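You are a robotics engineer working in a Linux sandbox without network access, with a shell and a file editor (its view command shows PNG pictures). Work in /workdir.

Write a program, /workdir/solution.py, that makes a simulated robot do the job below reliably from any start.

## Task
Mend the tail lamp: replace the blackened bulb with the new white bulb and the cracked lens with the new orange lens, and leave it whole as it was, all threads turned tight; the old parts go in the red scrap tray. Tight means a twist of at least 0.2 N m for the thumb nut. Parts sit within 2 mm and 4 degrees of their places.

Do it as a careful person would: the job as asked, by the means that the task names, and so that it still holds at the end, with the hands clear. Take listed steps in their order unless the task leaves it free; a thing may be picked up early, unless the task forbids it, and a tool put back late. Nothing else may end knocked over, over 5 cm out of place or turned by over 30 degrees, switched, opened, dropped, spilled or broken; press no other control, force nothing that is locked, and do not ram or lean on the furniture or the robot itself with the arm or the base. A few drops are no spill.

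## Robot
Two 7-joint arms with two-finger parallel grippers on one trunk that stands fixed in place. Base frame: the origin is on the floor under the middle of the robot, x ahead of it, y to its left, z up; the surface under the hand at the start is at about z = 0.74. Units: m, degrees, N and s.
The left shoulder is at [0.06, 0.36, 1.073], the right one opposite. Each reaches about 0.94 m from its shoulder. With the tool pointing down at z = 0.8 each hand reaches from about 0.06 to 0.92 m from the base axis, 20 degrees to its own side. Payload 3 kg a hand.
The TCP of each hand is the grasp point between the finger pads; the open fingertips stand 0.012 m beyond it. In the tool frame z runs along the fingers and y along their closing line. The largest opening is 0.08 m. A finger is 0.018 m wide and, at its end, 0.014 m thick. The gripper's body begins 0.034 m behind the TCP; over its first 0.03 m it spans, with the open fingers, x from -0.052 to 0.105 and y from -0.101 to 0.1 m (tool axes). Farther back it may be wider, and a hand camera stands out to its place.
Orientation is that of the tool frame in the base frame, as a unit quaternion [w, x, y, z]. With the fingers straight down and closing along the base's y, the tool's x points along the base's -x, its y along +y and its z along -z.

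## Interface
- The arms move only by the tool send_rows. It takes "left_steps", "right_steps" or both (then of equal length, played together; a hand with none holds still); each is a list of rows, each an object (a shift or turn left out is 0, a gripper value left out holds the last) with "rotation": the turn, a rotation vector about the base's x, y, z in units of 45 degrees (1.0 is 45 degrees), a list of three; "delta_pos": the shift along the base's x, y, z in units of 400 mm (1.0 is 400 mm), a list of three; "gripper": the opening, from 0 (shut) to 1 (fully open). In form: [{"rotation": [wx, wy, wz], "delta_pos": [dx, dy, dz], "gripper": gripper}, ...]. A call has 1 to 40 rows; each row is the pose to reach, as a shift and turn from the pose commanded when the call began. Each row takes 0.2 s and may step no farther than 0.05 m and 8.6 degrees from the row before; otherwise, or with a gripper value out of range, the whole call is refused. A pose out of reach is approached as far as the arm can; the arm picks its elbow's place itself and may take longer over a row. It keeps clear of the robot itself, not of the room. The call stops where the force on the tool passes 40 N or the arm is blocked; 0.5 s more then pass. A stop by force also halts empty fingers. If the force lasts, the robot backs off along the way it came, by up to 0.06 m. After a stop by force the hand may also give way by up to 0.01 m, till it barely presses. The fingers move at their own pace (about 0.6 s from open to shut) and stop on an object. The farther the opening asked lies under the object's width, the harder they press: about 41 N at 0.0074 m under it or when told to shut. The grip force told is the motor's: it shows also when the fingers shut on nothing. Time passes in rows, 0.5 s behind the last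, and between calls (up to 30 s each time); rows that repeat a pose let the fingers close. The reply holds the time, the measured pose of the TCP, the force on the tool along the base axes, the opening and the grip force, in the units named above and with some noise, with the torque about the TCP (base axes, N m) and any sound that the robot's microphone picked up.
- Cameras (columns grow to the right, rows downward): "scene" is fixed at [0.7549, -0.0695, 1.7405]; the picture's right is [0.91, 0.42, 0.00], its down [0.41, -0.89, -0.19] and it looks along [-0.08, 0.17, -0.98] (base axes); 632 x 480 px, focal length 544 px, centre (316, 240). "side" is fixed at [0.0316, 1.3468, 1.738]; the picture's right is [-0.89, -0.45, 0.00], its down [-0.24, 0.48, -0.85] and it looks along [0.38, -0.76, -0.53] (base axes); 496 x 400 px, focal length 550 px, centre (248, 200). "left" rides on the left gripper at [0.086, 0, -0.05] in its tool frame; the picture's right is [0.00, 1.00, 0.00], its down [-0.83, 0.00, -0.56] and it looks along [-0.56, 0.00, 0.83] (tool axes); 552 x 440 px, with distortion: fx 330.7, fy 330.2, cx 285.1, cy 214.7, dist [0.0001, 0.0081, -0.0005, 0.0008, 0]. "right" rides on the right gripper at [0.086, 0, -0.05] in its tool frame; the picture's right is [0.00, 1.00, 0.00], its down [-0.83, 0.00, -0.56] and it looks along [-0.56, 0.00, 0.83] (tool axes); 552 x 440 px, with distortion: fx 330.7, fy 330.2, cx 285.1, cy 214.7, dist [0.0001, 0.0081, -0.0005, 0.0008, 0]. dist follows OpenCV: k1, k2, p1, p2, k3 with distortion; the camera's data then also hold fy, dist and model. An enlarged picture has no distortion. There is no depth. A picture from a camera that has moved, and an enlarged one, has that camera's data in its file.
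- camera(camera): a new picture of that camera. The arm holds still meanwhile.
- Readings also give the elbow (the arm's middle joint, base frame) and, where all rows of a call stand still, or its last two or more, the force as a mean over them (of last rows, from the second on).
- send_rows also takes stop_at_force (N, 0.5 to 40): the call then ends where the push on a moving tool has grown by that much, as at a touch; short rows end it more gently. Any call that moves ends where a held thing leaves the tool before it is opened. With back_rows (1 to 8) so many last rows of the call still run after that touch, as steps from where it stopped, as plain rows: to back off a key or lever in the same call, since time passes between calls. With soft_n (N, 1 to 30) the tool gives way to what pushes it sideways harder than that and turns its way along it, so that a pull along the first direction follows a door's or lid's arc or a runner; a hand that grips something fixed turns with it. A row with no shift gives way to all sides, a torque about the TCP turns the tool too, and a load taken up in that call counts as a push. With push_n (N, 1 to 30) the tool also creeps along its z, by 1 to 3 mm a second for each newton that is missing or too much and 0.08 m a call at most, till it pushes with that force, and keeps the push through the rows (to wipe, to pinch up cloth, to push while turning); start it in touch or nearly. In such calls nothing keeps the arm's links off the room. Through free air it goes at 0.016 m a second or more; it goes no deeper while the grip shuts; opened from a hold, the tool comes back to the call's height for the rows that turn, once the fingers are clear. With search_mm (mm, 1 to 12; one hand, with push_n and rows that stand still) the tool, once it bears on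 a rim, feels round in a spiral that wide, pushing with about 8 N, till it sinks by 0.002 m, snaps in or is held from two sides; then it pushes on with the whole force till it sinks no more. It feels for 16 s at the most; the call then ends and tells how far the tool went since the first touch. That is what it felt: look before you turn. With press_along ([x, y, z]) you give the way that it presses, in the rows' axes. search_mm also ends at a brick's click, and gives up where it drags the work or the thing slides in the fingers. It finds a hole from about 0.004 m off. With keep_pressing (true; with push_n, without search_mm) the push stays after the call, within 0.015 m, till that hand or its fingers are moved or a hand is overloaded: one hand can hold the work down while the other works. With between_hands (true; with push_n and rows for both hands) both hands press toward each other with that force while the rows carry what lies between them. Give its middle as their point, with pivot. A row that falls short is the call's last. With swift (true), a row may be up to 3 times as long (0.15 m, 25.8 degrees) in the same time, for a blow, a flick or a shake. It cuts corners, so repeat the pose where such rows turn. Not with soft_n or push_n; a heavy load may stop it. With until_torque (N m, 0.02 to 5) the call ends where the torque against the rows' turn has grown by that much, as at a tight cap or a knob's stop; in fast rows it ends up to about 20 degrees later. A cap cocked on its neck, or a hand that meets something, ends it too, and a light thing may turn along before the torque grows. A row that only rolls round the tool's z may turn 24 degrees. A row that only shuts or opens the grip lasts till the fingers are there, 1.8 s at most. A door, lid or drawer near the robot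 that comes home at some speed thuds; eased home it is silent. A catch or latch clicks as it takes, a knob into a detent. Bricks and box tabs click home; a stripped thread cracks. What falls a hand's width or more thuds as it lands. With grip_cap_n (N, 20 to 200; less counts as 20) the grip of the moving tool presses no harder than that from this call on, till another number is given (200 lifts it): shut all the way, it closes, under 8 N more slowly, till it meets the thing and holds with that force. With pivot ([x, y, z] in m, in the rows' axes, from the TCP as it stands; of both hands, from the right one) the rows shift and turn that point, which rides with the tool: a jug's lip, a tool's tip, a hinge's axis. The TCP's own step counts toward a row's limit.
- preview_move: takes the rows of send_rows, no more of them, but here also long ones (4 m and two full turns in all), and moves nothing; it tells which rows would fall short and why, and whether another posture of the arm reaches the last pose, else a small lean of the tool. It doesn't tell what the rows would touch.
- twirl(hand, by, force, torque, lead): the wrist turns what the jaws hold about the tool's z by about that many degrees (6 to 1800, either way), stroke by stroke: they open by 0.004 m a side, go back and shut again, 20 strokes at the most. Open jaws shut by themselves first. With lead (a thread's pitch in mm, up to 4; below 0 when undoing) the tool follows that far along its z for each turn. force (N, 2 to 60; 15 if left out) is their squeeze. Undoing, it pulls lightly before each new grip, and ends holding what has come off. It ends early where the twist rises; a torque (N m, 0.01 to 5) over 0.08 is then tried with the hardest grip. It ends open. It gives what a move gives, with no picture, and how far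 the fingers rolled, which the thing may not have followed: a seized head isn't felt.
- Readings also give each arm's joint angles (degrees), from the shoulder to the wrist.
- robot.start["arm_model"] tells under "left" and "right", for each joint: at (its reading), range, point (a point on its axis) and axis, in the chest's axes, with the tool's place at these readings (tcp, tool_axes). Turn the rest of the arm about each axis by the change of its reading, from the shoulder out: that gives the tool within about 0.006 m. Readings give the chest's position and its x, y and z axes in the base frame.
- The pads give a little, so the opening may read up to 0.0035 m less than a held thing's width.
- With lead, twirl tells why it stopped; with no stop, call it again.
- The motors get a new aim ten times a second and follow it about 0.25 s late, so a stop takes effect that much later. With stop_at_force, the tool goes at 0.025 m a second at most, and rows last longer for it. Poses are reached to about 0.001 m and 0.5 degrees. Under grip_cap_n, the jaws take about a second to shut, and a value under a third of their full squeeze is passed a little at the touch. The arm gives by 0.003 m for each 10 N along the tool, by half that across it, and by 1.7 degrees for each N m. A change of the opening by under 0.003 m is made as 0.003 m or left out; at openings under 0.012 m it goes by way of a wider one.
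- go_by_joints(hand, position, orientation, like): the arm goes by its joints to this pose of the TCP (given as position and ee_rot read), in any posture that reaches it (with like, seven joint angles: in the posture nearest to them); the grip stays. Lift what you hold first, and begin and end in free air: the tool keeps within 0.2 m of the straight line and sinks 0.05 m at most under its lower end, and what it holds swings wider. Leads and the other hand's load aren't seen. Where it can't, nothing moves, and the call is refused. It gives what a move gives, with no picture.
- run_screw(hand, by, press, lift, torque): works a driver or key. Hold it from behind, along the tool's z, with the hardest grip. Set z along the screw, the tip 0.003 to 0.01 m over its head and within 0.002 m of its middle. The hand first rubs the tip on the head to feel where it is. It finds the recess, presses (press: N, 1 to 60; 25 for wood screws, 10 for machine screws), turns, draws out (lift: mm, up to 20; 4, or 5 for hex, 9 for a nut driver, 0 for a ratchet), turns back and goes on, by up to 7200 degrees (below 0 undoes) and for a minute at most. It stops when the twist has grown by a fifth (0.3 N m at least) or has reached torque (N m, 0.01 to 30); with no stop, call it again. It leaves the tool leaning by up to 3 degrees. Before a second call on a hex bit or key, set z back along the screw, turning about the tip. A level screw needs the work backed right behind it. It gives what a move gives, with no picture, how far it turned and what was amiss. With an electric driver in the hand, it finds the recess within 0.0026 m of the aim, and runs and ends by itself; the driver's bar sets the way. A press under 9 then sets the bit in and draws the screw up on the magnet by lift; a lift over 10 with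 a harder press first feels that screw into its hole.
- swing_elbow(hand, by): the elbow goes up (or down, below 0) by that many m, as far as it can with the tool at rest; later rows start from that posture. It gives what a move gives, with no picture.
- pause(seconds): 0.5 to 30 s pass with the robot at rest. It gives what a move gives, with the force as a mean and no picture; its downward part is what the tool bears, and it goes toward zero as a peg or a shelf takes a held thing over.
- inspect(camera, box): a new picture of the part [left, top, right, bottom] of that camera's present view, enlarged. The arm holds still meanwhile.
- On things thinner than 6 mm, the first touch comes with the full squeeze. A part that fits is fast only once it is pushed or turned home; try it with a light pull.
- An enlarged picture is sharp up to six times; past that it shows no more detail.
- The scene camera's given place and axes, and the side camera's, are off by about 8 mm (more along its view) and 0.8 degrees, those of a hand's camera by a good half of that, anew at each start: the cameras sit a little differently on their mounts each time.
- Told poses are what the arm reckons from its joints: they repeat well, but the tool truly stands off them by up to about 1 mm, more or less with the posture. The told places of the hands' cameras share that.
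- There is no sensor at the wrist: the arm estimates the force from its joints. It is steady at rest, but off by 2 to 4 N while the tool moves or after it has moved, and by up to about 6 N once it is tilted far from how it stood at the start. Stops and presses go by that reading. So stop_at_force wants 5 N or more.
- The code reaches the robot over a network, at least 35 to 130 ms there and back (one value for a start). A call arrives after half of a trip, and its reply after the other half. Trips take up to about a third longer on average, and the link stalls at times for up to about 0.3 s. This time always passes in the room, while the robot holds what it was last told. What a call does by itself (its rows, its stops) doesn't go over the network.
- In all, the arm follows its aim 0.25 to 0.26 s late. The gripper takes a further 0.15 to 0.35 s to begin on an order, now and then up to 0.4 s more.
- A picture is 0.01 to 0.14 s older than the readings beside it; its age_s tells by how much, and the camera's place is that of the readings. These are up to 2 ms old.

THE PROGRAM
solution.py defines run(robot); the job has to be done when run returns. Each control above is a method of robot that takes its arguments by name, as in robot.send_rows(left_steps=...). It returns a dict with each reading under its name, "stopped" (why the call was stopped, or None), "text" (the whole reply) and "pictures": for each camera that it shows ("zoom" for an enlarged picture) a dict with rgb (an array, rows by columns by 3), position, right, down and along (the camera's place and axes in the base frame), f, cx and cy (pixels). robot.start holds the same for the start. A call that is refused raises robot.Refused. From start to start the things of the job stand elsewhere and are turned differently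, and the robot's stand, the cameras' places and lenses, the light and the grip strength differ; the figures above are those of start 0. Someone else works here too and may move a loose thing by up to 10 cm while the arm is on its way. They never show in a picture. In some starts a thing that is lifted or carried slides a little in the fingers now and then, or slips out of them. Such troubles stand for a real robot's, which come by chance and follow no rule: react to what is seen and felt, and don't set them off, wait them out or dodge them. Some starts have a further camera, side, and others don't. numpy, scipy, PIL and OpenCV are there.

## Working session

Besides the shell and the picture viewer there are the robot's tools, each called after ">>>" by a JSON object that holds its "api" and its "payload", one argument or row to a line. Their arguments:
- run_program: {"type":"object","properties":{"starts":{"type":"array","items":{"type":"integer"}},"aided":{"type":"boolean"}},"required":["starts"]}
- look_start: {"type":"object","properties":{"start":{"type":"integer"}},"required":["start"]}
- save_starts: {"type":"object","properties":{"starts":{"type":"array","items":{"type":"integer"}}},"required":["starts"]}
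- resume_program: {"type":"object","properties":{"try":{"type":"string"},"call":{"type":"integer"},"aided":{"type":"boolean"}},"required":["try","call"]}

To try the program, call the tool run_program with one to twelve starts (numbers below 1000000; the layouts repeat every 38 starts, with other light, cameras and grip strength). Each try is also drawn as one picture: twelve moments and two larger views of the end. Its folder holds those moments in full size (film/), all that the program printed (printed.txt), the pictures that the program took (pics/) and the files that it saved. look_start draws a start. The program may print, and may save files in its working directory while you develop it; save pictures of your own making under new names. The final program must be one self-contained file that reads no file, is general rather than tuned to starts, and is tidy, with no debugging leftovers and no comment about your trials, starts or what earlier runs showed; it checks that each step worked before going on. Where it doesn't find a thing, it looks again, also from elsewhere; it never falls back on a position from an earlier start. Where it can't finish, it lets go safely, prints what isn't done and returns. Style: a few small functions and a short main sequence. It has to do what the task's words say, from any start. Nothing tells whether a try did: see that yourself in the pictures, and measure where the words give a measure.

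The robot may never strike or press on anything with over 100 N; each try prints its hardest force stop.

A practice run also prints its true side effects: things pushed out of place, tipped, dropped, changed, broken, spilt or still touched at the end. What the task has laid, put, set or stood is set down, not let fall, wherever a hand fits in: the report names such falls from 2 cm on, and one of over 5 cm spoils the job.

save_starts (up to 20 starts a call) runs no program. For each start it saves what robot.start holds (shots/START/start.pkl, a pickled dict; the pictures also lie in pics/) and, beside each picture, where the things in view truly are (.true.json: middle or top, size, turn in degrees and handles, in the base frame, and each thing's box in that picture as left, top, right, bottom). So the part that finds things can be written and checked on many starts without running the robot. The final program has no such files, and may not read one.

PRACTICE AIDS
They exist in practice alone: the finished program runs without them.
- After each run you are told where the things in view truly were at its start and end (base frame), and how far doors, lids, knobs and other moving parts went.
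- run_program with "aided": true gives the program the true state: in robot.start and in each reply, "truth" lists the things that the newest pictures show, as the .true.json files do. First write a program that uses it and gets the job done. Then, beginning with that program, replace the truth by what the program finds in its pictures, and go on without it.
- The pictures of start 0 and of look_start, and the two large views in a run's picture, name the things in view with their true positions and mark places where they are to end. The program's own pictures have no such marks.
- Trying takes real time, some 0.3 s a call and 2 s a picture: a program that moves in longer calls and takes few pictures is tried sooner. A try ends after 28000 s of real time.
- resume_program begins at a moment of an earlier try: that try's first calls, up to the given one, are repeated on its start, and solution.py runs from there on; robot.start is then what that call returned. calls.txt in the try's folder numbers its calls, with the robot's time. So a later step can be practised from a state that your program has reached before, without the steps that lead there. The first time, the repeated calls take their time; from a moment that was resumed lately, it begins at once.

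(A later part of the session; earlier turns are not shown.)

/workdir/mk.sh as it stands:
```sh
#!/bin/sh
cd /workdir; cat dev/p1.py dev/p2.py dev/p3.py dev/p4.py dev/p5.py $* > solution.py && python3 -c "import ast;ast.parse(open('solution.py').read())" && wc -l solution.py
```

```bash
cd /workdir && cat dev/p4.py
```

```text
# ---------------------------------------------------------------- the bench

SURVEY = {"left": [(0.58, 0.45, -20), (0.68, 0.33, -10), (0.56, 0.12, -22)],
          "right": [(0.62, -0.08, -10), (0.58, -0.35, -20)]}
LOW = 0.045
TIP_FROM, TIP_TO = 25.0, -55.0


def ranked(yaws, lean, costs):
    """Stances with their costs, the first yaw being the best."""
    return {(yaw, lean): costs + 0.01 * rank for rank, yaw in enumerate(yaws)}


class Bench:
    """What is known of the things on the table, and how the hands find, take and lay them."""

    def __init__(self, robot):
        readings = dict(robot.start)
        self.hands = self.left, self.right = Hand(robot, "left", readings), Hand(robot, "right", readings)
        self.left.other, self.right.other = self.right, self.left
        self.room, self.reserved = Room(), False
        self.lamp = self.lamp_home = self.work_place = None
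        self.tray = Part("scrap tray", [TRAY])
        self.nuts = [Part("thumb nut", [NUT], 0.0242, 0.0145, (x, 0, BEZEL_TOP), "lamp") for x in (-STUD, STUD)]
        self.bezel = Part("bezel", [BEZEL], 0.0565, 0.0138, (0, 0, FACE), "lamp")
        self.old_lens = Part("cracked lens", lens_shapes("tan"), 0.0438, 0.025, (SOCKET, 0, LENS_SEAT), "lamp")
        self.new_lens = Part("new lens", lens_shapes("orange"), 0.0438, 0.025, (SOCKET, 0, LENS_SEAT))
        self.old_bulb = Part("blackened bulb", bulb_shapes("dark", 0.66), 0.024, 0.006, (SOCKET, 0, 0.037), "lamp")
        self.new_bulb = Part("new bulb", bulb_shapes("pale", 0.52), 0.024, 0.006, (SOCKET, 0, 0.037))
        self.parts = [*self.nuts, self.bezel, self.old_lens, self.new_lens, self.old_bulb, self.new_bulb]
        self.old_parts = self.old_lens, self.old_bulb
        for one, other in (self.nuts, (self.old_lens, self.new_lens), (self.old_bulb, self.new_bulb)):
            one.twin, other.twin = other, one

    def nearer_hand(self, point):
        return self.right if apart(point, self.right.shoulder) < apart(point, self.left.shoulder) + 0.05 else self.left

    def on_lamp(self, x, y=0.0, z=0.0):
        return placed(np.array([x, y, z]), self.lamp)

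    def seat_of(self, part):
        return pose_at(self.on_lamp(*part.seat), self.lamp[3])

    def lamp_solids(self):
        """The lamp as it should look now, its round parts first."""
        closed = self.bezel.place == "lamp"
        dome = [(0.023, BEZEL_TOP) if closed else (0.022, FACE)] + [(r, z + LENS_SEAT) for r, z in LENS_DOME]
        lenses = [0, -SOCKET] + [SOCKET] * ("lamp" in (self.old_lens.place, self.new_lens.place))
        solids = [(lathe(dome, x), 3) for x in lenses]
        for nut in self.nuts:
            stud = lathe([(0.0028, BEZEL_TOP if closed else FACE), (0.0028, 0.052)], nut.seat[0])
            solids.append((NUT.solids[0][0] + nut.seat if nut.place == "lamp" else stud, 3))
        if closed:
            solids.append((BEZEL.solids[0][0] + FACE * UP, 1))
        else:
            solids += [(ring(0.0268, FACE, x), 1) for x in (SOCKET, 0, -SOCKET)]
            if len(lenses) == 2 and "lamp" in (self.old_bulb.place, self.new_bulb.place):
                solids.append((GLOBE + self.new_bulb.seat, 3))
        return solids + [(slab(0.248, 0.064, 0.01, FACE), 0)]

    def heights(self, *ignored):
        """The height of everything on the table but the ignored things, grown by a margin."""
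        room = self.room
        things = [(part, part.outline(), part.shape.points[:, 2].max() + part.shape.rest)
                  for part in [self.tray, *self.parts] if part.pose is not None and part.place in ("table", "tray")]
        things += [] if self.lamp is None else [("lamp", placed(LAMP_FOOT, self.lamp), LENS_TOP)]
        known = np.any([room.under(points, 0.012) for _, points, _ in things], 0) if things else np.False_
        heights = np.maximum(LOW * (room.past_edge(0.005) & ~room.bare & ~known), room.leaflet(known))
        for thing, points, height in things:
            if thing not in ignored:
                heights[room.under(points)] = max(height, 0.02)
                if thing is self.tray:
                    heights[room.under(placed(frame(0.14, 0.1, 0), thing.pose))] = 0.0
        return ndimage.maximum_filter(heights, 3)

    # ------------------------------------------------------------ getting about

    def travel(self, hand, point, yaw, lean=0.0, opening=None):
        """Goes to a pose or just above it, rising only as far as what lies on the way demands."""
        hand.other.retire()
        if hand.askew > 70 and hand.load is None:
            hand.retire()
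        points = np.vstack([hand_points(max(hand.opening, opening or 0)), *hand.load_solids(1.0)])
        heights = np.maximum(ndimage.maximum_filter(self.heights(), 5), LOW - 0.008)
        way = hand.way(point, yaw, lean, 0.03)
        lifts = [self.room.depths(heights, attitude(*row[3:]).apply(points) + row[:3]).max() + 0.011 for row in way]
        high = way + np.outer(ndimage.maximum_filter1d(np.maximum(lifts, 0), 3), [0, 0, 1, 0, 0])
        hand.follow(subdivided(np.vstack([way[0], high]), 0.045), opening)

    def cramp(self, hand, tcps, stance, points, heights):
        """How ill a stance suits each of these places: by reach, by what it would hit and by what is near."""
        body = tcps[:, None] + attitude(*stance).apply(points)
        return (0.3 * hand.strain(tcps, *stance) + 20 * self.room.overlap(heights, body)
                + 0.15 * np.tanh(4 * self.room.overlap(ndimage.maximum_filter(heights, 9), body)))

    def plan(self, hand, spots, stances, opening, heights):
        """Of these spots and stances, with their costs, the pair that is in reach and leaves the hand most room."""
        points = np.vstack([hand_points(opening), *(solid[::3] for solid in hand.load_solids(1.0))])
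        choices = [(spots + hand.over_spot(attitude(*stance)), stance, cost) for stance, cost in stances.items()]
        totals = np.array([cost + self.cramp(hand, tcps, stance, points, heights) for tcps, stance, cost in choices])
        if not (totals < 4).any():
            raise Trouble(f"the {hand.name} hand finds no room or doesn't reach")
        choice, spot = np.unravel_index(totals.argmin(), totals.shape)
        return choices[choice][0][spot], *choices[choice][1]

    # ------------------------------------------------------------ looking

    def look(self, hand):
        view = View(hand, hand.picture())
        self.room.note([view])
        return view

    def look_round(self):
        views = []
        for hand in self.hands:
            for x, y, lean in SURVEY[hand.name]:
                self.travel(hand, np.array([x, y, 1.12]), 0.0, lean, 0.08)
                views.append(self.look(hand))
        return views

    def look_down(self, hand, point, yaw, height=0.92):
        self.travel(hand, hand.within_reach(at(point[:3] - 0.055 * unit(yaw), height)), yaw, opening=0.08)
        return self.look(hand)

    def find_lamp(self, views, near=None):
        pose = find(views, LAMP, near, 0.16)
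        if pose is None:
            raise Trouble("the lamp isn't to be seen")
        self.lamp = fit(views, self.lamp_solids(), pose, [0.008, 0.008, 0, 4, 0, 0])[0]

    def track(self, view):
        """Refines the lamp's pose; tells whether it was where it had been."""
        pose, _, matched = fit([view], self.lamp_solids(), self.lamp, [0.003, 0.003, 0, 1.5, 0, 0])
        if matched > 0.55:
            self.lamp = pose
        return matched > 0.55

    def see_lamp(self, hand):
        for wide in (False, True, True):
            view = self.look_down(hand, self.lamp, hand.along(self.lamp))
            if self.track(view):
                return view
            try:
                self.find_lamp(*((self.look_round(), None) if wide else ([view], self.lamp)))
            except Trouble:
                continue
        raise Trouble("the lamp doesn't look as it should")

    def calibrate(self, hand, others):
        """Finds how the hand's camera truly sits, from four sides of the lamp."""
        point = hand.within_reach(at(self.lamp, 0.92), 0.74)
        point[0] = min(point[0], 0.74)
        views = []
        for angle in (80, 0, -82, -164):
            self.travel(hand, point, hand.bearing(point) + angle * hand.side, opening=0.08)
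            views.append(View(hand, hand.picture()))
        solids, mount_slack = self.lamp_solids(), [0.004] * 3 + [0.5] * 3
        pose, hand.mount, _ = fit(views, solids[:5], self.lamp, [0.008, 0.008, 0, 3, 0, 0], mount_slack,
                                  (24, 20, 16, 12, 8, 5, 3))
        pose, hand.mount, matched = fit(views + [view for view in others if view.hand is hand], solids, pose,
                                        [0.005, 0.005, 0, 3, 0, 0], mount_slack)
        if matched < 0.65:
            hand.mount = np.zeros(6)
            raise Trouble(f"the {hand.name} camera's pictures don't agree")
        self.lamp = pose
        return views

    def look_near(self, hand, part):
        """Looks for a part round the place where it was last; returns the picture that shows it, or None."""
        for angle in (0, -80 * hand.side):
            view = self.look_down(hand, part.pose, hand.bearing(part.pose) + angle, 0.95)
            if measure([view], part, part.pose, 0.02) or measure([view], part, part.pose, 0.2):
                return view
        return None

    def locate(self, hand, part):
        """Finds a part on the table: near its last place, or else from all over and then from close by."""
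        if part.pose is not None and (view := self.look_near(hand, part)):
            return view
        before = part.place, part.pose, part.shape
        for far_view in self.look_round():
            if measure([far_view], part) and (view := self.look_near(self.nearer_hand(part.pose), part)):
                return view
        part.place, part.pose, part.shape = before
        raise Trouble(f"the {part.name} isn't to be seen")

    def in_tray(self, part):
        """Looks into the tray for a part, and notes where it lies there."""
        tray, looks = self.tray, Shape(part.shape.round_marks[:1], [], least=0.6, rest=min(part.shape.rest, 0.02))
        spot = find([self.locate(self.nearer_hand(tray.pose), tray)], looks, tray.pose, 0.09, TABLE + TRAY_FLOOR)
        if spot is None or (abs(turn(-tray.pose[3]).apply(spot[:3] - tray.pose[:3]))[:2] > [0.08, 0.06]).any():
            return False
        part.place, part.pose = "tray", spot
        return True

    def search_lamp(self, part):
        """Looks from two sides for a part that has fallen on the lamp; returns the best match and its pose."""
        hand, shape, lowest = self.left, part.shapes[0], self.seat_of(part)[2]
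        views = [self.look_down(hand, part.pose, hand.along(self.lamp) + angle, 0.9) for angle in (-50, 50)]
        (colour, marks), steps = shape.round_marks[0], 0.008 * np.arange(-4, 5)
        spots, best = at(part.pose, lowest) + grid(steps, steps, [0.0, 0.01, 0.02]), (0.0, None)
        slack = [0.004, 0.004, 0.004, 2 * bool(shape.period), 3, 3]
        for spot in spots[share(views, colour, spots[:, None] + marks) > 0.4]:
            pose, _, matched = fit(views, shape.solids, pose_at(spot, self.lamp[3]), slack)
            score = matched * share(views, colour, placed(marks, pose)) * (pose[2] > lowest - 0.005)
            if score > best[0]:
                best = score, np.r_[at(pose, max(pose[2], lowest)), pose[3:]]
        return best

    def observe(self, hand, part):
        """A close look at a part; tells whether it lies where it was thought to."""
        if part.place == "astray":
            return True
        view, before = self.look(hand), part.pose
        if part.place == "lamp":
            if not self.track(view):
                self.see_lamp(hand)
            part.pose = self.seat_of(part)
        elif not (measure([view], part, before, 0.015) or measure([view], part, before)):
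            self.locate(hand, part)
            return False
        return in_place(part.pose, before, 0.006, 8 if part.shape.period else 360)

    # ------------------------------------------------------------ taking and laying

    def grips(self, hand, part):
        """The stances in which a part may be gripped, with their costs; a lying bulb isn't gripped askew."""
        work, outward = hand.along(self.lamp), hand.bearing(part.pose) + 180
        if part.place in ("lamp", "astray"):
            return {(hand.along(part.pose), 0.0): 0.0}
        if part is self.bezel:
            return {(part.pose[3], 0.0): 0.0, (part.pose[3] + 180, 0.0): 0.0}
        ahead = part.pose[3] if part.lying else work
        stances = {(ahead, TIP_FROM): -0.4} if part.lying else {}
        for angle in range(-180, 180, 10):
            askew, aside = abs(wrap(2 * angle)) / 2, wrap(ahead + angle - outward) * hand.side
            cost = 0.002 * askew + 2 * (30 < askew < 80) if part.lying else 0.0006 * abs(angle)
            for lean in (0, 15, 26, 36, 45, 54) if -25 < aside < 65 else (0,):
                stances[ahead + angle, -lean] = cost + 0.1 * (lean > 0) + 0.004 * lean
        return stances

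    def reach_for(self, hand, part, stances=None, above=0.0):
        """Brings the open fingers round a part, following it if it has been moved; returns the stance."""
        if part.place == "lamp":
            part.pose = self.seat_of(part)
        opening = min(0.078, part.width + 0.018)
        for _ in range(4):
            heights = self.heights(part, "lamp" if part.place in ("lamp", "astray") else None)
            spots, choices = part.pose[None, :3] + (part.grip + above) * UP, stances or self.grips(hand, part)
            point, yaw, lean = self.plan(hand, spots, choices, opening, heights)
            if part.lying and abs(np.sin(np.radians(yaw - part.pose[3]))) > 0.6:
                opening = 0.075
                point, yaw, lean = self.plan(hand, spots, choices, opening, heights)
            self.travel(hand, point + 0.05 * UP, yaw, lean * (lean != TIP_FROM), opening)
            turned = yaw - part.pose[3]
            if self.observe(hand, part) and apart(hand.pos, point) < 0.01:
                point = part.pose[:3] + (part.grip + above) * UP
                yaw = part.pose[3] + turned if part.shape.period else yaw
                self.lower(hand, point, yaw, lean, part.name)
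                return yaw, lean
        raise Trouble(f"the {part.name} doesn't stay in one place")

    @staticmethod
    def lower(hand, point, yaw, lean, name):
        hand.settle(at(point, hand.pos[2]), yaw, lean)
        if hand.go(point + 0.002 * UP, yaw, lean, step=0.01, stop_at_force=8):
            raise Trouble(f"the hand met something on its way to the {name}")
        if np.linalg.norm(hand.pos - point) > 0.006:
            raise Trouble(f"the hand doesn't reach the {name}")
        hand.go(point, yaw, lean)

    def pick(self, hand, part):
        stance, place = self.reach_for(hand, part), part.place
        hand.take(part, stance, 200 if part is self.bezel else 28, 0.022 if len(part.shapes) > 1 else 0.003)
        if place != "table" and hand.shift(0.02 * UP, 0.004, stop_at_force=8)["stopped"]:
            hand.load, part.place = None, place
            raise Trouble(f"the {part.name} doesn't come off")
        hand.shift(0.025 * UP)

    def set_down(self, hand, spots, stances, heights):
        part = hand.load
        point, yaw, lean = self.plan(hand, spots, stances, min(0.08, hand.opening + 0.016), heights)
        self.travel(hand, point + 0.02 * UP, yaw, lean)
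        if not hand.go(point + 0.008 * UP, yaw, lean, step=0.01, stop_at_force=6):
            hand.touch_down(0.02)
        if hand.pos[2] > point[2] + 0.014:
            self.room.bare &= ~self.room.under(point[None], 0.04)
            raise Trouble(f"something is in the way of the {part.name}")
        part.pose = pose_at(at(hand.pos + hand.rot.apply(hand.hang), spots[0, 2] + part.shape.rest),
                            part.pose[3] + yaw - hand.load_stance[0])
        part.place = "table"
        hand.let_go()
        hand.back_off()

    def park(self, hand):
        """Lays the load on a free spot near by; a lying bulb is stood up, or else laid so that it can be."""
        part, (held_yaw, lean) = hand.load, hand.load_stance
        heights = np.maximum(self.heights(), LOW * self.reserved)
        spots, costs = self.free_spots(hand, heights, 0.11 if part is self.new_bulb else 0.0)
        if part in self.old_parts:
            costs += 3 * np.maximum(apart(spots.T, self.nearer_hand(self.tray.pose).shoulder) - 0.66, 0)
        yaws = (held_yaw if lean else hand.along(self.lamp)) + np.array([0, 25, -25, 50, -50, 80])
        stances, tipping = ranked(yaws, lean, costs), part.lying and lean == TIP_FROM
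        if tipping:
            stances = ranked(range(-15, -200, -30), TIP_TO, costs)
        elif part.lying:
            stances = {(held_yaw + angle, lean): costs + 0.0006 * abs(angle) + self.cramp(
                hand, spots + 0.015 * UP, (part.pose[3] + angle, TIP_FROM), hand_points(0.06), heights)
                for angle in range(-180, 180, 30)}
        elif part is self.bezel:
            heights = np.maximum(heights, 0.02 * ~self.room.past_edge(0.01))
        self.set_down(hand, spots, stances, heights)
        if tipping:
            part.shape, part.pose[2] = part.shapes[0], TABLE + part.shapes[0].rest

    def free_spots(self, hand, heights, elbow_room):
        """Bare spots in easy reach, and their costs: near the hand and with so much room round them is best."""
        room = self.room
        reach = np.linalg.norm((room.cells - hand.shoulder)[..., :2], axis=2)
        costs = (0.5 * np.linalg.norm((room.cells - hand.pos)[..., :2], axis=2) + np.maximum(reach - 0.64, 0)
                 + 3 * np.maximum(elbow_room - room.CELL * ndimage.distance_transform_edt(heights == 0), 0))
        inside = (ndimage.minimum_filter(room.bare, 11) & (reach > 0.36) & (reach < 0.73))[::3, ::3]
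        return room.cells[::3, ::3][inside], costs[::3, ::3][inside]

    def fetch(self, part):
        """Takes a part upright in the left hand; what lies far off or on its side is first set down well."""
        for _ in range(4):
            self.pick(self.left, part)
            if not part.lying and self.left.load_stance[1] == 0:
                return
            self.park(self.left)
        raise Trouble(f"the {part.name} can't be taken upright")

    def offer(self, part, entry):
        """Lowers a part toward its seat till it touches; returns where the TCP stands once it is seated."""
        hand = self.left
        self.see_lamp(hand)
        self.fetch(part)
        yaw = hand.along(self.lamp)
        aside = 0.08 * (part is self.bezel) * unit(yaw - 90)
        self.travel(hand, self.on_lamp(*part.seat) + aside - attitude(yaw).apply(hand.hang) + 0.03 * UP, yaw)
        picture, lamp = hand.picture(), self.lamp
        skew = hand.check_hold(picture)
        if not self.track(View(hand, picture)):
            raise Trouble("the lamp has been moved")
        if aside.any() and in_place(self.lamp, lamp, 0.004, 2):
            self.lamp = lamp
        yaw = hand.along(self.lamp) - skew
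        point = self.on_lamp(*part.seat) - attitude(yaw).apply(hand.hang)
        self.travel(hand, point + 0.03 * UP, yaw)
        hand.settle(at(point, hand.pos[2]), yaw)
        if not hand.go(point + (entry + 0.005) * UP, yaw, step=0.01, stop_at_force=6):
            hand.settle(point + (entry + 0.005) * UP, yaw)
            hand.touch_down(entry + 0.009)
        return point

    def feel_in(self, part, entry):
        """Offers a round part, and feels for its way in if it bears on a rim; returns how far over its seat it is."""
        hand, point = self.left, self.offer(part, entry)
        if hand.pos[2] - point[2] > entry - 0.0035:
            hand.send([(np.zeros(3), np.zeros(3), None)] * 3, push_n=8, search_mm=4)
        return hand.pos[2] - point[2]

    def release(self, part):
        part.place, part.shape = "lamp", part.shapes[0]
        self.left.let_go()
        self.left.back_off()

    def feel_seated(self, part):
        """Touches the top of a part in the lamp, to be sure that it is there and all the way down."""
        hand, seat = self.left, self.seat_of(part)
        top = at(seat, placed(part.shape.points, seat)[:, 2].max() + FINGERTIP)
        hand.grip(0.0, grip_cap_n=20)
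        hand.settle(at(top, hand.pos[2]), hand.along(self.lamp))
        hand.go(top + 0.016 * UP, hand.along(self.lamp))
        hand.touch_down(0.024)
        over = hand.pos[2] - top[2]
        hand.shift(0.03 * UP)
        if over < -0.005:
            part.lose(seat)
        if not -0.005 < over < 0.0022:
            raise Trouble(f"the {part.name} doesn't sit in its place")

    def free_hands(self):
        """A load is laid down, anything else is let go."""
        for hand in reversed(self.hands):
            if hand.load is None:
                hand.let_go()
            if hand.pos[2] < 0.87:
                hand.back_off()
        for hand in self.hands:
            if hand.load:
                self.park(hand)

    def pick_askew(self, hand, part):
        """Takes a part that hangs askew on the lamp as it hangs, and turns it level as it rises."""
        point, yaw, tilt = placed(part.grip * UP, part.pose), hand.along(part.pose), np.r_[part.pose[4:], 0]
        self.travel(hand, point + 0.05 * UP, yaw, opening=0.075)
        hand.settle(point + 0.05 * UP, yaw)
        hand.shift(-0.005 * UP, spin=tilt)
        if hand.shift(point - hand.pos, 0.01, stop_at_force=8)["stopped"]:
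            raise Trouble(f"the hand met something on its way to the {part.name}")
        hand.clasp(part.name, part.width, 200)
        if hand.shift(0.012 * UP, 0.002, spin=-tilt, stop_at_force=10)["stopped"]:
            raise Trouble(f"the {part.name} doesn't come off")
        part.pose = pose_at(hand.pos - part.grip * UP, part.pose[3])
        hand.take(part, (yaw, 0.0), 200)
        hand.shift(0.025 * UP)

    def retrieve(self, part):
        """Looks for a fallen part on the lamp, in the tray and on the table; from the lamp it is taken down."""
        part.lose(part.pose)
        score, pose = self.search_lamp(part) if apart(part.pose, self.lamp) < 0.16 else (0.0, None)
        if score < (0.62 if part is self.bezel else 0.45):
            if part in self.old_parts and apart(part.pose, self.tray.pose) < 0.15 and self.in_tray(part):
                return
            with suppress(Trouble):
                self.locate(self.nearer_hand(part.pose), part)
                return
        if score < 0.36:
            raise Trouble(f"the {part.name} has fallen and isn't to be seen")
        part.place, part.pose, part.shape = "astray", pose, part.shapes[0]
        if part in self.nuts and apart(pose, self.seat_of(part)) < 0.005:
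            part.place = "lamp"
        elif part not in self.old_parts:
            askew = part is self.bezel and np.hypot(*pose[4:]) > 6
            (self.pick_askew if askew else self.pick)(self.left, part)
            self.park(self.left)

    def recover(self):
        self.free_hands()
        for part in self.parts:
            if part.place in ("lost", "astray"):
                self.retrieve(part)
```

```bash
cd /workdir && cat dev/p5.py; cat dev/dbg.py; cat dev/x3.py
```

```text
# ---------------------------------------------------------------- the steps

STROKE, STROKE_LEAD, THREAD = 80.0, 0.00022, 0.006
LAMP_GRIP = 0.0315


def survey(bench):
    views = bench.look_round()
    bench.find_lamp([view for view in views if view.hand is bench.left])
    for hand in reversed(bench.hands):
        views += bench.calibrate(hand, views)
    bench.room.note(views, afresh=True)
    for hand, part in ((bench.right, bench.tray), (bench.left, bench.new_lens), (bench.left, bench.new_bulb)):
        if not any(measure([view for view in views if view.hand is seer], part) for seer in (hand, hand.other)):
            bench.locate(hand, part)


def work_pose(bench):
    """The nearest pose of the lamp, by a free way, at which both hands can work on it."""
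    room, lamp = bench.room, bench.lamp
    heights = np.maximum(bench.heights("lamp", bench.new_lens, bench.new_bulb), LOW * ~room.past_edge(0.01))
    heights[room.under(placed(LAMP_FOOT, lamp), 0.008)] = 0.0
    roomy, leaflet = ndimage.maximum_filter(heights, 7), ndimage.distance_transform_edt(heights < 0.06) * room.CELL
    shifts = grid(0.015 * np.arange(-18, 9), 0.015 * np.arange(-16, 17), [0.0])
    best, goal = 3.0, None
    for yaw in [lamp[3], *range(-114, -65, 8)]:
        turned, centres = wrap(yaw - lamp[3]), lamp[:3] + shifts
        moved = np.linalg.norm(shifts, axis=1) + 0.001 * abs(turned)
        costs = moved + 0.03 * (moved > 0) + 2 * (abs(wrap(yaw + 90)) > 27)
        for stage in np.linspace(0.125, 1, 8):
            foot = lamp[:3] + stage * shifts[:, None] + turn(lamp[3] + stage * turned).apply(LAMP_FOOT)
            costs += 20 * room.overlap(heights, foot)
        costs += 0.3 * room.overlap(roomy, foot) * (moved > 0)
        for x in (-STUD, STUD):
            nuts = centres + x * unit(yaw) + 0.05 * UP
            costs += bench.left.strain(nuts, yaw) + 10 * np.maximum(0.135 - leaflet[room.index(nuts)], 0)
        costs += 0.5 * bench.right.strain(centres + SOCKET * unit(yaw) + 0.05 * UP, yaw + 180)
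        if costs.min() < best:
            best, goal = costs.min(), pose_at(centres[costs.argmin()], yaw)
    if goal is None:
        raise Trouble("there is no room to work on the lamp")
    return goal


def slide_lamp(bench, goal):
    """Takes the lamp by its sides and slides it over the table."""
    hand, offsets = bench.left, np.array([0.0, -0.03, 0.03, -0.06, 0.06, -0.085])
    bench.see_lamp(hand)
    yaw, grips = hand.along(bench.lamp), grid(offsets, [0.0], [LAMP_GRIP])
    end_yaw, heights = yaw + wrap(goal[3] - bench.lamp[3]), bench.heights("lamp")
    at_end = placed(grips, goal)[:, None] + attitude(end_yaw).apply(hand_points(0.08))
    costs = abs(offsets) + 0.3 * hand.strain(placed(grips, goal), end_yaw) + 10 * bench.room.overlap(heights, at_end)
    point, _, _ = bench.plan(hand, placed(grips, bench.lamp), {(yaw, 0.0): costs}, 0.08, heights)
    grip = turn(-bench.lamp[3]).apply(point - bench.lamp[:3])
    bench.travel(hand, point + 0.06 * UP, yaw, opening=0.08)
    if not bench.track(bench.look(hand)):
        raise Trouble("the lamp has been moved")
    bench.lower(hand, placed(grip, bench.lamp), hand.along(bench.lamp), 0.0, "lamp")
    hand.clasp("lamp", 0.064, 200, 0.005)
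    hand.go(placed(grip, goal), end_yaw, step=0.005, stop_at_force=18)
    bench.lamp = pose_at(hand.pos - turn(goal[3] + hand.stance[0] - end_yaw).apply(grip), goal[3] + hand.stance[0] - end_yaw)
    bench.lamp[2] = TABLE
    hand.let_go()
    hand.back_off(0.06)
    bench.see_lamp(hand)
    if not in_place(bench.lamp, goal):
        raise Trouble("the lamp didn't slide all the way")


def swept(bench, goal, margin):
    return bench.room.under(np.vstack([placed(LAMP_FOOT, pose) for pose in (bench.lamp, goal)]), margin)


def draw_lamp_near(bench):
    goal = work_pose(bench)
    if not in_place(bench.lamp, goal):
        bench.lamp_home = bench.lamp.copy() if bench.lamp_home is None else bench.lamp_home
        bench.reserved = swept(bench, goal, 0.025)
        for part in (bench.new_lens, bench.new_bulb):
            if part.place == "table" and bench.reserved[bench.room.index(part.outline())].any():
                bench.pick(bench.left, part)
                bench.park(bench.left)
        slide_lamp(bench, goal)
    bench.reserved, bench.work_place = False, bench.lamp.copy()


def strokes(hand, count, way, shut=0.021):
    """Turns a nut by short strokes, which keep the fingers off the lens beside it; way 1 undoes it."""
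    rows = []
    for done in range(count):
        before, after = (way * STROKE_LEAD * k * UP for k in (done, done + 1))
        turns = [way * angle * UP for angle in np.linspace(0, STROKE, 5)]
        rows += [(before, turns[0], shut)] + [(after, spin, shut) for spin in turns[1:]]
        rows += [(after, spin, 0.032) for spin in reversed(turns)]
    hand.send(rows, grip_cap_n=200)


def unscrew(bench, nut):
    hand = bench.left
    if nut.place != "lamp":
        return
    bench.see_lamp(hand)
    yaw, _ = bench.reach_for(hand, nut)
    hand.grip(0.032)
    hand.settle(nut.pose[:3] + nut.grip * UP, yaw - STROKE / 2)
    strokes(hand, 4, 1, shut=0.017)
    for _ in range(7):
        strokes(hand, 4, 1)
    nut.pose[2] += THREAD
    point = nut.pose[:3] + nut.grip * UP
    for _ in range(6):
        hand.settle(point, yaw)
        hand.take(nut, (yaw, 0.0))
        if hand.lifts_freely(0.004, 0.02):
            return bench.park(hand)
        nut.place, hand.load = "lamp", None
        hand.go(point, yaw)
        hand.grip(0.032)
        hand.settle(point, yaw - STROKE / 2)
        strokes(hand, 4, 1)
    raise Trouble("the thumb nut doesn't come off")


def take_off_bezel(bench):
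    if bench.bezel.place == "lamp":
        bench.see_lamp(bench.left)
        bench.pick(bench.left, bench.bezel)
        bench.park(bench.left)


def scrap(bench, part):
    tray, hand = bench.tray, bench.nearer_hand(bench.tray.pose)
    if part.place == "tray":
        return
    bench.locate(hand, tray)
    if part.place == "lamp":
        bench.see_lamp(hand)
    elif part.place == "table" and apart(part.pose, hand.shoulder) > 0.78:
        bench.pick(hand.other, part)
        bench.park(hand.other)
    bench.pick(hand, part)
    offsets = grid(np.linspace(-0.045, 0.045, 13), np.linspace(-0.024, 0.024, 7), [TRAY_FLOOR])
    costs = abs(abs(offsets[:, 0]) - 0.035)
    stances = {(hand.bearing(tray.pose), lean): costs + 0.03 + 0.001 * lean for lean in (10, 18)}
    stances.update(ranked(tray.pose[3] + np.array([0, 180, 90, -90]), hand.load_stance[1], costs))
    bench.set_down(hand, placed(offsets, tray.pose), stances, bench.heights())
    if not bench.in_tray(part):
        part.lose(part.pose)
        raise Trouble(f"the {part.name} isn't in the tray")


def loosen_bulb(bench):
    """The left hand pulls the old bulb out of its catch while the right hand holds the lamp down."""
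    left, right, bulb = bench.left, bench.right, bench.old_bulb
    if left.askew > 30:
        left.retire()
    view = bench.see_lamp(left)
    if share([view], "dark", placed(disc(0.009, 0.0) + bulb.seat, bench.lamp)) < 0.4:
        raise Trouble("the bulb under the cracked lens isn't the blackened one")
    yaw, lean = bench.reach_for(left, bulb, {(bench.lamp[3], 22.0): 0.0}, above=0.002)
    left.clasp(bulb.name, bulb.width, 35)
    start = left.pos
    right.go(bench.on_lamp(0.14, 0, 0.17), yaw + 180, 22, opening=0.0, grip_cap_n=30)
    right.go(bench.on_lamp(0.003, 0, LENS_TOP + 0.026), yaw + 180, 22, step=0.02, stop_at_force=10)
    if not right.touch_down(0.02) or abs(right.pos[2] - TABLE - LENS_TOP - 0.0145) > 0.004:
        raise Trouble("the right hand doesn't rest on the lamp")
    right.press(24, 0.003)
    before = left.push
    for _ in range(8):
        heard = left.shift(0.002 * UP, hold=1).get("heard")
        free = bool(heard) or (left.pos[2] > start[2] + 0.005 and left.push > before - 4)
        if free:
            break
    left.go(start + 0.003 * free * UP, yaw, lean)
    left.let_go()
    right.shift(0.025 * UP, 0.008)
    right.go(bench.on_lamp(0.14, 0, 0.17), yaw + 180, 22)
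    left.back_off()
    if not free:
        raise Trouble("the blackened bulb doesn't come out")


def fit_bulb(bench):
    hand, bulb = bench.left, bench.new_bulb
    point, yaw, hand.heard = bench.offer(bulb, 0.016), hand.along(bench.lamp), ""
    for angle in (180, 0, 90, -90):
        if hand.pos[2] > point[2] + 0.009:
            hand.go(at(hand.pos, point[2] + 0.02), yaw)
            hand.settle(point + 0.002 * unit(yaw + angle) + 0.02 * UP, yaw)
            hand.touch_down(0.024)
    if hand.pos[2] > point[2] + 0.009:
        raise Trouble("the new bulb doesn't find its socket")
    hand.shift(hand.press(32, 0.0015) * 0.0004 * UP)
    if "snap" not in hand.heard:
        raise Trouble("the new bulb doesn't snap home")
    bench.release(bulb)


def fit_lens(bench):
    if bench.feel_in(bench.new_lens, 0.006) > 0.0025:
        raise Trouble("the new lens doesn't go into its seat")
    bench.release(bench.new_lens)
    bench.feel_seated(bench.new_lens)


def fit_bezel(bench):
    hand, point = bench.left, bench.offer(bench.bezel, 0.024)
    for _ in range(3):
        if hand.pos[2] > point[2] + 0.0025:
            hand.wriggle(hand.along(bench.lamp))
            hand.touch_down(hand.pos[2] - point[2] + 0.004)
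    if hand.pos[2] > point[2] + 0.0025:
        raise Trouble("the bezel doesn't go down over the studs")
    bench.release(bench.bezel)


def tighten(hand, point, yaw):
    """One slow stroke with the hardest grip; tells whether the twist rose at once."""
    hand.settle(point, yaw + STROKE / 2)
    hand.clasp("thumb nut", 0.0242, 200)
    rows = [(np.zeros(3), -angle * UP, None) for angle in np.linspace(5, STROKE, 16)]
    stopped = hand.send(rows, until_torque=0.36)["stopped"]
    turned = wrap(yaw + STROKE / 2 - hand.stance[0])
    hand.grip(0.032)
    return "torque" in (stopped or "") and turned < 30


def screw_on(bench, nut):
    hand = bench.left
    unscrew(bench, nut)
    if bench.feel_in(nut, 0.014) > THREAD + 0.003:
        raise Trouble("the thumb nut doesn't find its stud")
    nut.place, hand.load = "lamp", None
    point, yaw = at(hand.pos, TABLE + BEZEL_TOP + nut.grip), hand.along(bench.lamp)
    hand.grip(0.032)
    hand.settle(point + THREAD * UP, yaw + STROKE / 2)
    for _ in range(6):
        strokes(hand, 4, -1)
    tight = any(tighten(hand, point, yaw) and tighten(hand, point, yaw) for _ in range(16))
    hand.settle(point, yaw)
    hand.back_off()
    bench.feel_seated(nut)
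    if not tight:
        raise Trouble("the thumb nut doesn't get tight")


def put_lamp_back(bench):
    bench.work_place, home = None, bench.lamp_home
    if home is not None and not (swept(bench, home, 0.0) & bench.room.under(bench.tray.outline())).any():
        slide_lamp(bench, home)


def clear_hands(bench):
    bench.free_hands()
    for hand in bench.hands:
        hand.retire()


def attempt(bench, task, step, *arguments):
    """Does a step, starting it afresh after trouble; tells whether it got done."""
    for again in range(7):
        try:
            if step is not clear_hands:
                if again:
                    bench.recover()
                if bench.work_place is not None and not in_place(bench.lamp, bench.work_place, 0.03, 12):
                    draw_lamp_near(bench)
            step(bench, *arguments)
            return True
        except Exception as trouble:
            print(f"Trying to {task}: {trouble}")
    return False


def run(robot):
    bench = Bench(robot)
    steps = [("find the things", survey),
             ("bring the lamp within reach", draw_lamp_near),
             *(("undo a thumb nut", unscrew, nut) for nut in bench.nuts),
             ("take off the bezel", take_off_bezel),
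             ("scrap the cracked lens", scrap, bench.old_lens),
             ("loosen the blackened bulb", loosen_bulb),
             ("scrap the blackened bulb", scrap, bench.old_bulb),
             ("fit the new bulb", fit_bulb),
             ("fit the new lens", fit_lens),
             ("put the bezel back", fit_bezel),
             *(("screw a thumb nut tight", screw_on, nut) for nut in bench.nuts),
             ("put the lamp back", put_lamp_back)]
    while steps and attempt(bench, *steps[0]):
        steps.pop(0)
    attempt(bench, "clear the hands", clear_hands)
    print("Not done: " + "; ".join(step[0] for step in steps) if steps else "The tail lamp is mended.")


# ================================================================ development logging
import sys as _sys, time as _time, pickle as _pickle
np.set_printoptions(precision=4, suppress=True, linewidth=220)
_S = {'truth': {}, 'pic': 0, 'bench': None, 'n': 0}
def _t(): return '%6.1f' % _S['bench'].left.readings['time']
def _truth(reply):
    for t in reply.get('truth') or []:
        if 'centre' in t:
            k = t['name']
            if 'nut' in k:
                _S['truth'].setdefault('nuts', []); _S['truth']['nuts'] = [x for x in reply['truth'] if 'nut' in x['name'] and 'centre' in x]
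            else: _S['truth'][k] = t
_send = Hand.send
def send(self, rows, **o):
    who = _sys._getframe(1); names = []
    while who and len(names) < 4: names.append(who.f_code.co_name); who = who.f_back
    names = [n for n in names if n not in ('follow', 'send', 'send2')][:3]
    try:
        r = _send(self, rows, **o); return r
    finally:
        r = self.readings
        st = (r.get('stopped') or '')
        if st or o or names[0] not in ('go', 'travel') or 'short' in r['text']:
            print(_t(), '#%d' % _S['n'], self.name[0], '<'.join(names), self.pos, np.round(self.stance, 1), 'F', r[self.name + '_force'], 'Tz', r[self.name + '_ft_torque'][2], 'w', self.opening, 'j3 %d' % r[self.name + '_joint angles'][2],
              st[:70], [l for l in r['text'].split('\n') if l.startswith(('heard', 'the left tool went')) or 'short' in l] or '')
Hand.send = send
_picture = Hand.picture
def picture(self):
    r = self.robot.camera(camera=self.name); _truth(r)
    _S.setdefault('log', []).append(dict(n=_S['n'], hand=self.name, pos=self.pos, quat=self.rot.as_quat(), w=self.opening, mount=self.mount.copy(), gain=self.gain, truth=r.get('truth'),
        lamp=_S['bench'].lamp, places=[(p.place, p.pose, p.lying) for p in _S['bench'].parts], load=None if self.load is None else (_S['bench'].parts.index(self.load), self.hang, self.load_turn.as_quat())))
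    _pickle.dump(_S['log'], open('log.pkl', 'wb'))
    if self.load is not None:
        ts = [t for t in r.get('truth') or [] if t['name'] == _TN.get(self.load.name, self.load.name) and 'centre' in t]
        if ts:
            t = min(ts, key=lambda t: np.linalg.norm(t['centre'] - self.pos))
            print(_t(), '   held', self.load.name, 'true offset', np.round(1000 * self.rot.inv().apply(t['centre'] - self.pos), 1), 'hang', np.round(self.hang * 1000, 1), 'yaw', t['yaw'], round(self.stance[0]), 'tilt', t['tilt'])
    return r['pictures'][self.name]
Hand.picture = picture
_fit = fit
def fit(views, solids, pose, slack, *a, **k):
    out = _fit(views, solids, pose, slack, *a, **k)
    fr = _sys._getframe(1)
    if fr.f_code.co_name in ('best_fit', 'search_lamp'): return out
    return _note(fr, pose, out, a)
_best = best_fit
def best_fit(views, solids, pose, slack):
    out = _best(views, solids, pose, slack); _note(_sys._getframe(1), pose, (out[0], None, out[1]), ()); return out
_TN = {'lamp': 'tail lamp body', 'new lens': 'orange lens', 'new bulb': 'white bulb', 'bezel': 'chrome bezel', 'scrap tray': 'red scrap tray'}
def _note(fr, pose, out, a):
    who = fr.f_code.co_name
    part = fr.f_locals.get('part'); name = part.name if part else 'lamp'
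    tn = {'lamp': 'tail lamp body', 'new lens': 'orange lens', 'new bulb': 'white bulb', 'bezel': 'chrome bezel', 'scrap tray': 'red scrap tray'}.get(name, name)
    t = _S['truth'].get(tn)
    if 'nut' in tn and _S['truth'].get('nuts'): t = min(_S['truth']['nuts'], key=lambda t: apart(t['centre'], out[0]))
    print(_t(), '#%d' % _S['n'], '   fit', who, name, out[0][:3], np.round(out[0][3:], 1), 'm %.2f' % out[2], 'moved', np.round((out[0] - pose)[:3] * 1000, 1),
          ('ERR', np.round((out[0][:2] - t['centre'][:2]) * 1000, 1).tolist(), t['centre'][2], t['yaw'], t['tilt']) if t else '', out[1] if a else '')
    return out
_init = Bench.__init__
class _Counted:
    def __init__(s, robot): s._r = robot; s.start = dict(robot.start); s.Refused = robot.Refused
    def __getattr__(s, k):
        f = getattr(s._r, k)
        def g(**o):
            _S['calls'] += 1; r = f(**o); _S['n'] = _S['calls']
            if k == 'go_by_joints': print(_t(), '#%d' % _S['n'], 'by joints', o['hand'], _S['bench'].left.readings[o['hand'] + '_joint angles'], '->', r[o['hand'] + '_joint angles'], r['stopped'])
            return r
        return g
_S['calls'] = 0
def init(self, robot):
    robot = _Counted(robot)
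    if 'resume' in _S:
        _S['calls'] = _S['resume_call']; robot.start = robot.pause(seconds=0.5)
    _init(self, robot); _S['bench'] = self
    if 'resume' in _S:
        s = _pickle.loads(_S['resume']); _S['skip'] = s['step']
        self.room.bare = np.unpackbits(s['room'])[:self.room.bare.size].reshape(self.room.SIZE).astype(bool); self.lamp, self.lamp_home = s['lamp'], s['home']; self.work_place = s['lamp'].copy() if s['step'] > 1 else None
        for p, (place, pose, lying) in zip(self.parts + [self.tray], s['parts']): p.place, p.pose, p.shape = place, pose, p.shapes[int(lying)]
        for h, (gain, mount) in zip(self.hands, s['hands']): h.gain, h.mount = gain, mount
Bench.__init__ = init
_attempt = attempt
def attempt(bench, task, step, *a):
    print('=====', _t(), '#%d' % _S['n'], step.__name__, [getattr(x, 'name', x) for x in a])
    n = _S['n'] = _S['calls']
    robots = [h.robot for h in bench.hands]
    state = dict(room=np.packbits(bench.room.bare), lamp=bench.lamp, home=bench.lamp_home, parts=[(p.place, p.pose, p.lying) for p in bench.parts + [bench.tray]],
                 hands=[(h.gain, h.mount) for h in bench.hands], step=_S.get('step', 0))
    _pickle.dump(state, open('state_%02d_%d.pkl' % (state['step'], n), 'wb'))
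    _S['step'] = state['step'] + 1
    if _S['step'] > _S.get('last', 99) + 1 and step.__name__ != 'clear_hands': return False
    if _S['step'] <= _S.get('skip', 0): return True
    return _attempt(bench, task, step, *a)
import builtins as _b
def print(*a, **k):
    with open('log.txt', 'a') as f:
        _b.print(*a, file=f)
        if isinstance(a[0], str) and a[0].startswith(('Trying', 'FORCED', 'Not done', 'The tail')): _b.print(*a)
        if isinstance(a[0], str) and a[0].startswith('Trying') and not isinstance(_sys.exc_info()[1], Trouble):
            import traceback; _b.print('CRASH', traceback.format_exc(), file=f); _b.print('CRASH')
_plan = Bench.plan
def plan(self, hand, spots, stances, opening, heights):
    im = np.uint8(np.clip(heights * 2500, 0, 255))[::-1, ::-1]
    try:
        r = _plan(self, hand, spots, stances, opening, heights); print(_t(), '   plan', _sys._getframe(1).f_code.co_name, r[0], round(r[1], 1), r[2]); return r
    except Trouble:
        cv2.imwrite('heights%d.png' % _S['n'], im); raise
Bench.plan = plan
_wp = work_pose
def work_pose(bench):
    cv2.imwrite('heights.png', np.uint8(np.clip(bench.heights() * 2500, 0, 255))[::-1, ::-1])
    g = _wp(bench); print('   work pose', bench.lamp, '->', g); return g

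_DROP = {(0.53, 0.29, 1.02): 0.018, (0.46, 0.31, 0.99): 0.018, (0.56, 0.35, 1.01): 0.04, (0.55, 0.3, 1.01): 0.04, (0.4695, 0.399, 1.0519): -1, (0.4527, 0.3201, 1.043): -1}
_send2 = Hand.send
def send2(self, rows, **o):
    r = _send2(self, rows, **o); b = _S['bench']
    if 'drop' not in _S:
        _S['drop'] = next((v for k, v in _DROP.items() if np.linalg.norm(np.array(k) - self.robot.start['left_position']) < 0.01), None); _S['dropped'] = set()
    if _S['drop'] and self.load is not None and (self.load, _S['step']) not in _S['dropped'] and _S['step'] > 2:
        p, seat = self.pos + self.rot.apply(self.hang), b.seat_of(self.load)
        low = (self.pos + self.rot.apply(np.vstack(self.load_solids(1.0))))[:, 2].min() - TABLE
        if (0.015 < low < 0.034 and apart(p, seat) > 0.05) if _S['drop'] < 0 else apart(p, seat) < 0.006 and p[2] - seat[2] > min(_S['drop'], 0.025 if _S['step'] > 8 or 'nut' in self.load.name else 1):
            _S['dropped'].add((self.load, _S['step'])); print('FORCED DROP', self.load.name, round(p[2] - seat[2], 3))
            _send2(self, [(np.zeros(3), np.zeros(3), self.opening + 0.005)] * 3); self.shift(0.03 * UP)
            lost, self.load = self.load, None; lost.lose(self.pos); raise Trouble('dropped on purpose')
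    return r
Hand.send = send2
_sl = Bench.search_lamp
def search_lamp(self, part):
    r = _sl(self, part); tn = _TN.get(part.name, part.name); t = _S['truth'].get(tn) or min(_S['truth']['nuts'], key=lambda t: apart(t['centre'], part.pose))
    print('SEARCHED', part.name, r, 'seat', self.seat_of(part)[:3], 'true', t['centre'], t['yaw'], t['tilt']); return r
Bench.search_lamp = search_lamp
```

```bash
cd /workdir && ./mk.sh dev/dbg.py dev/x3.py
```

```text
1514 solution.py
```

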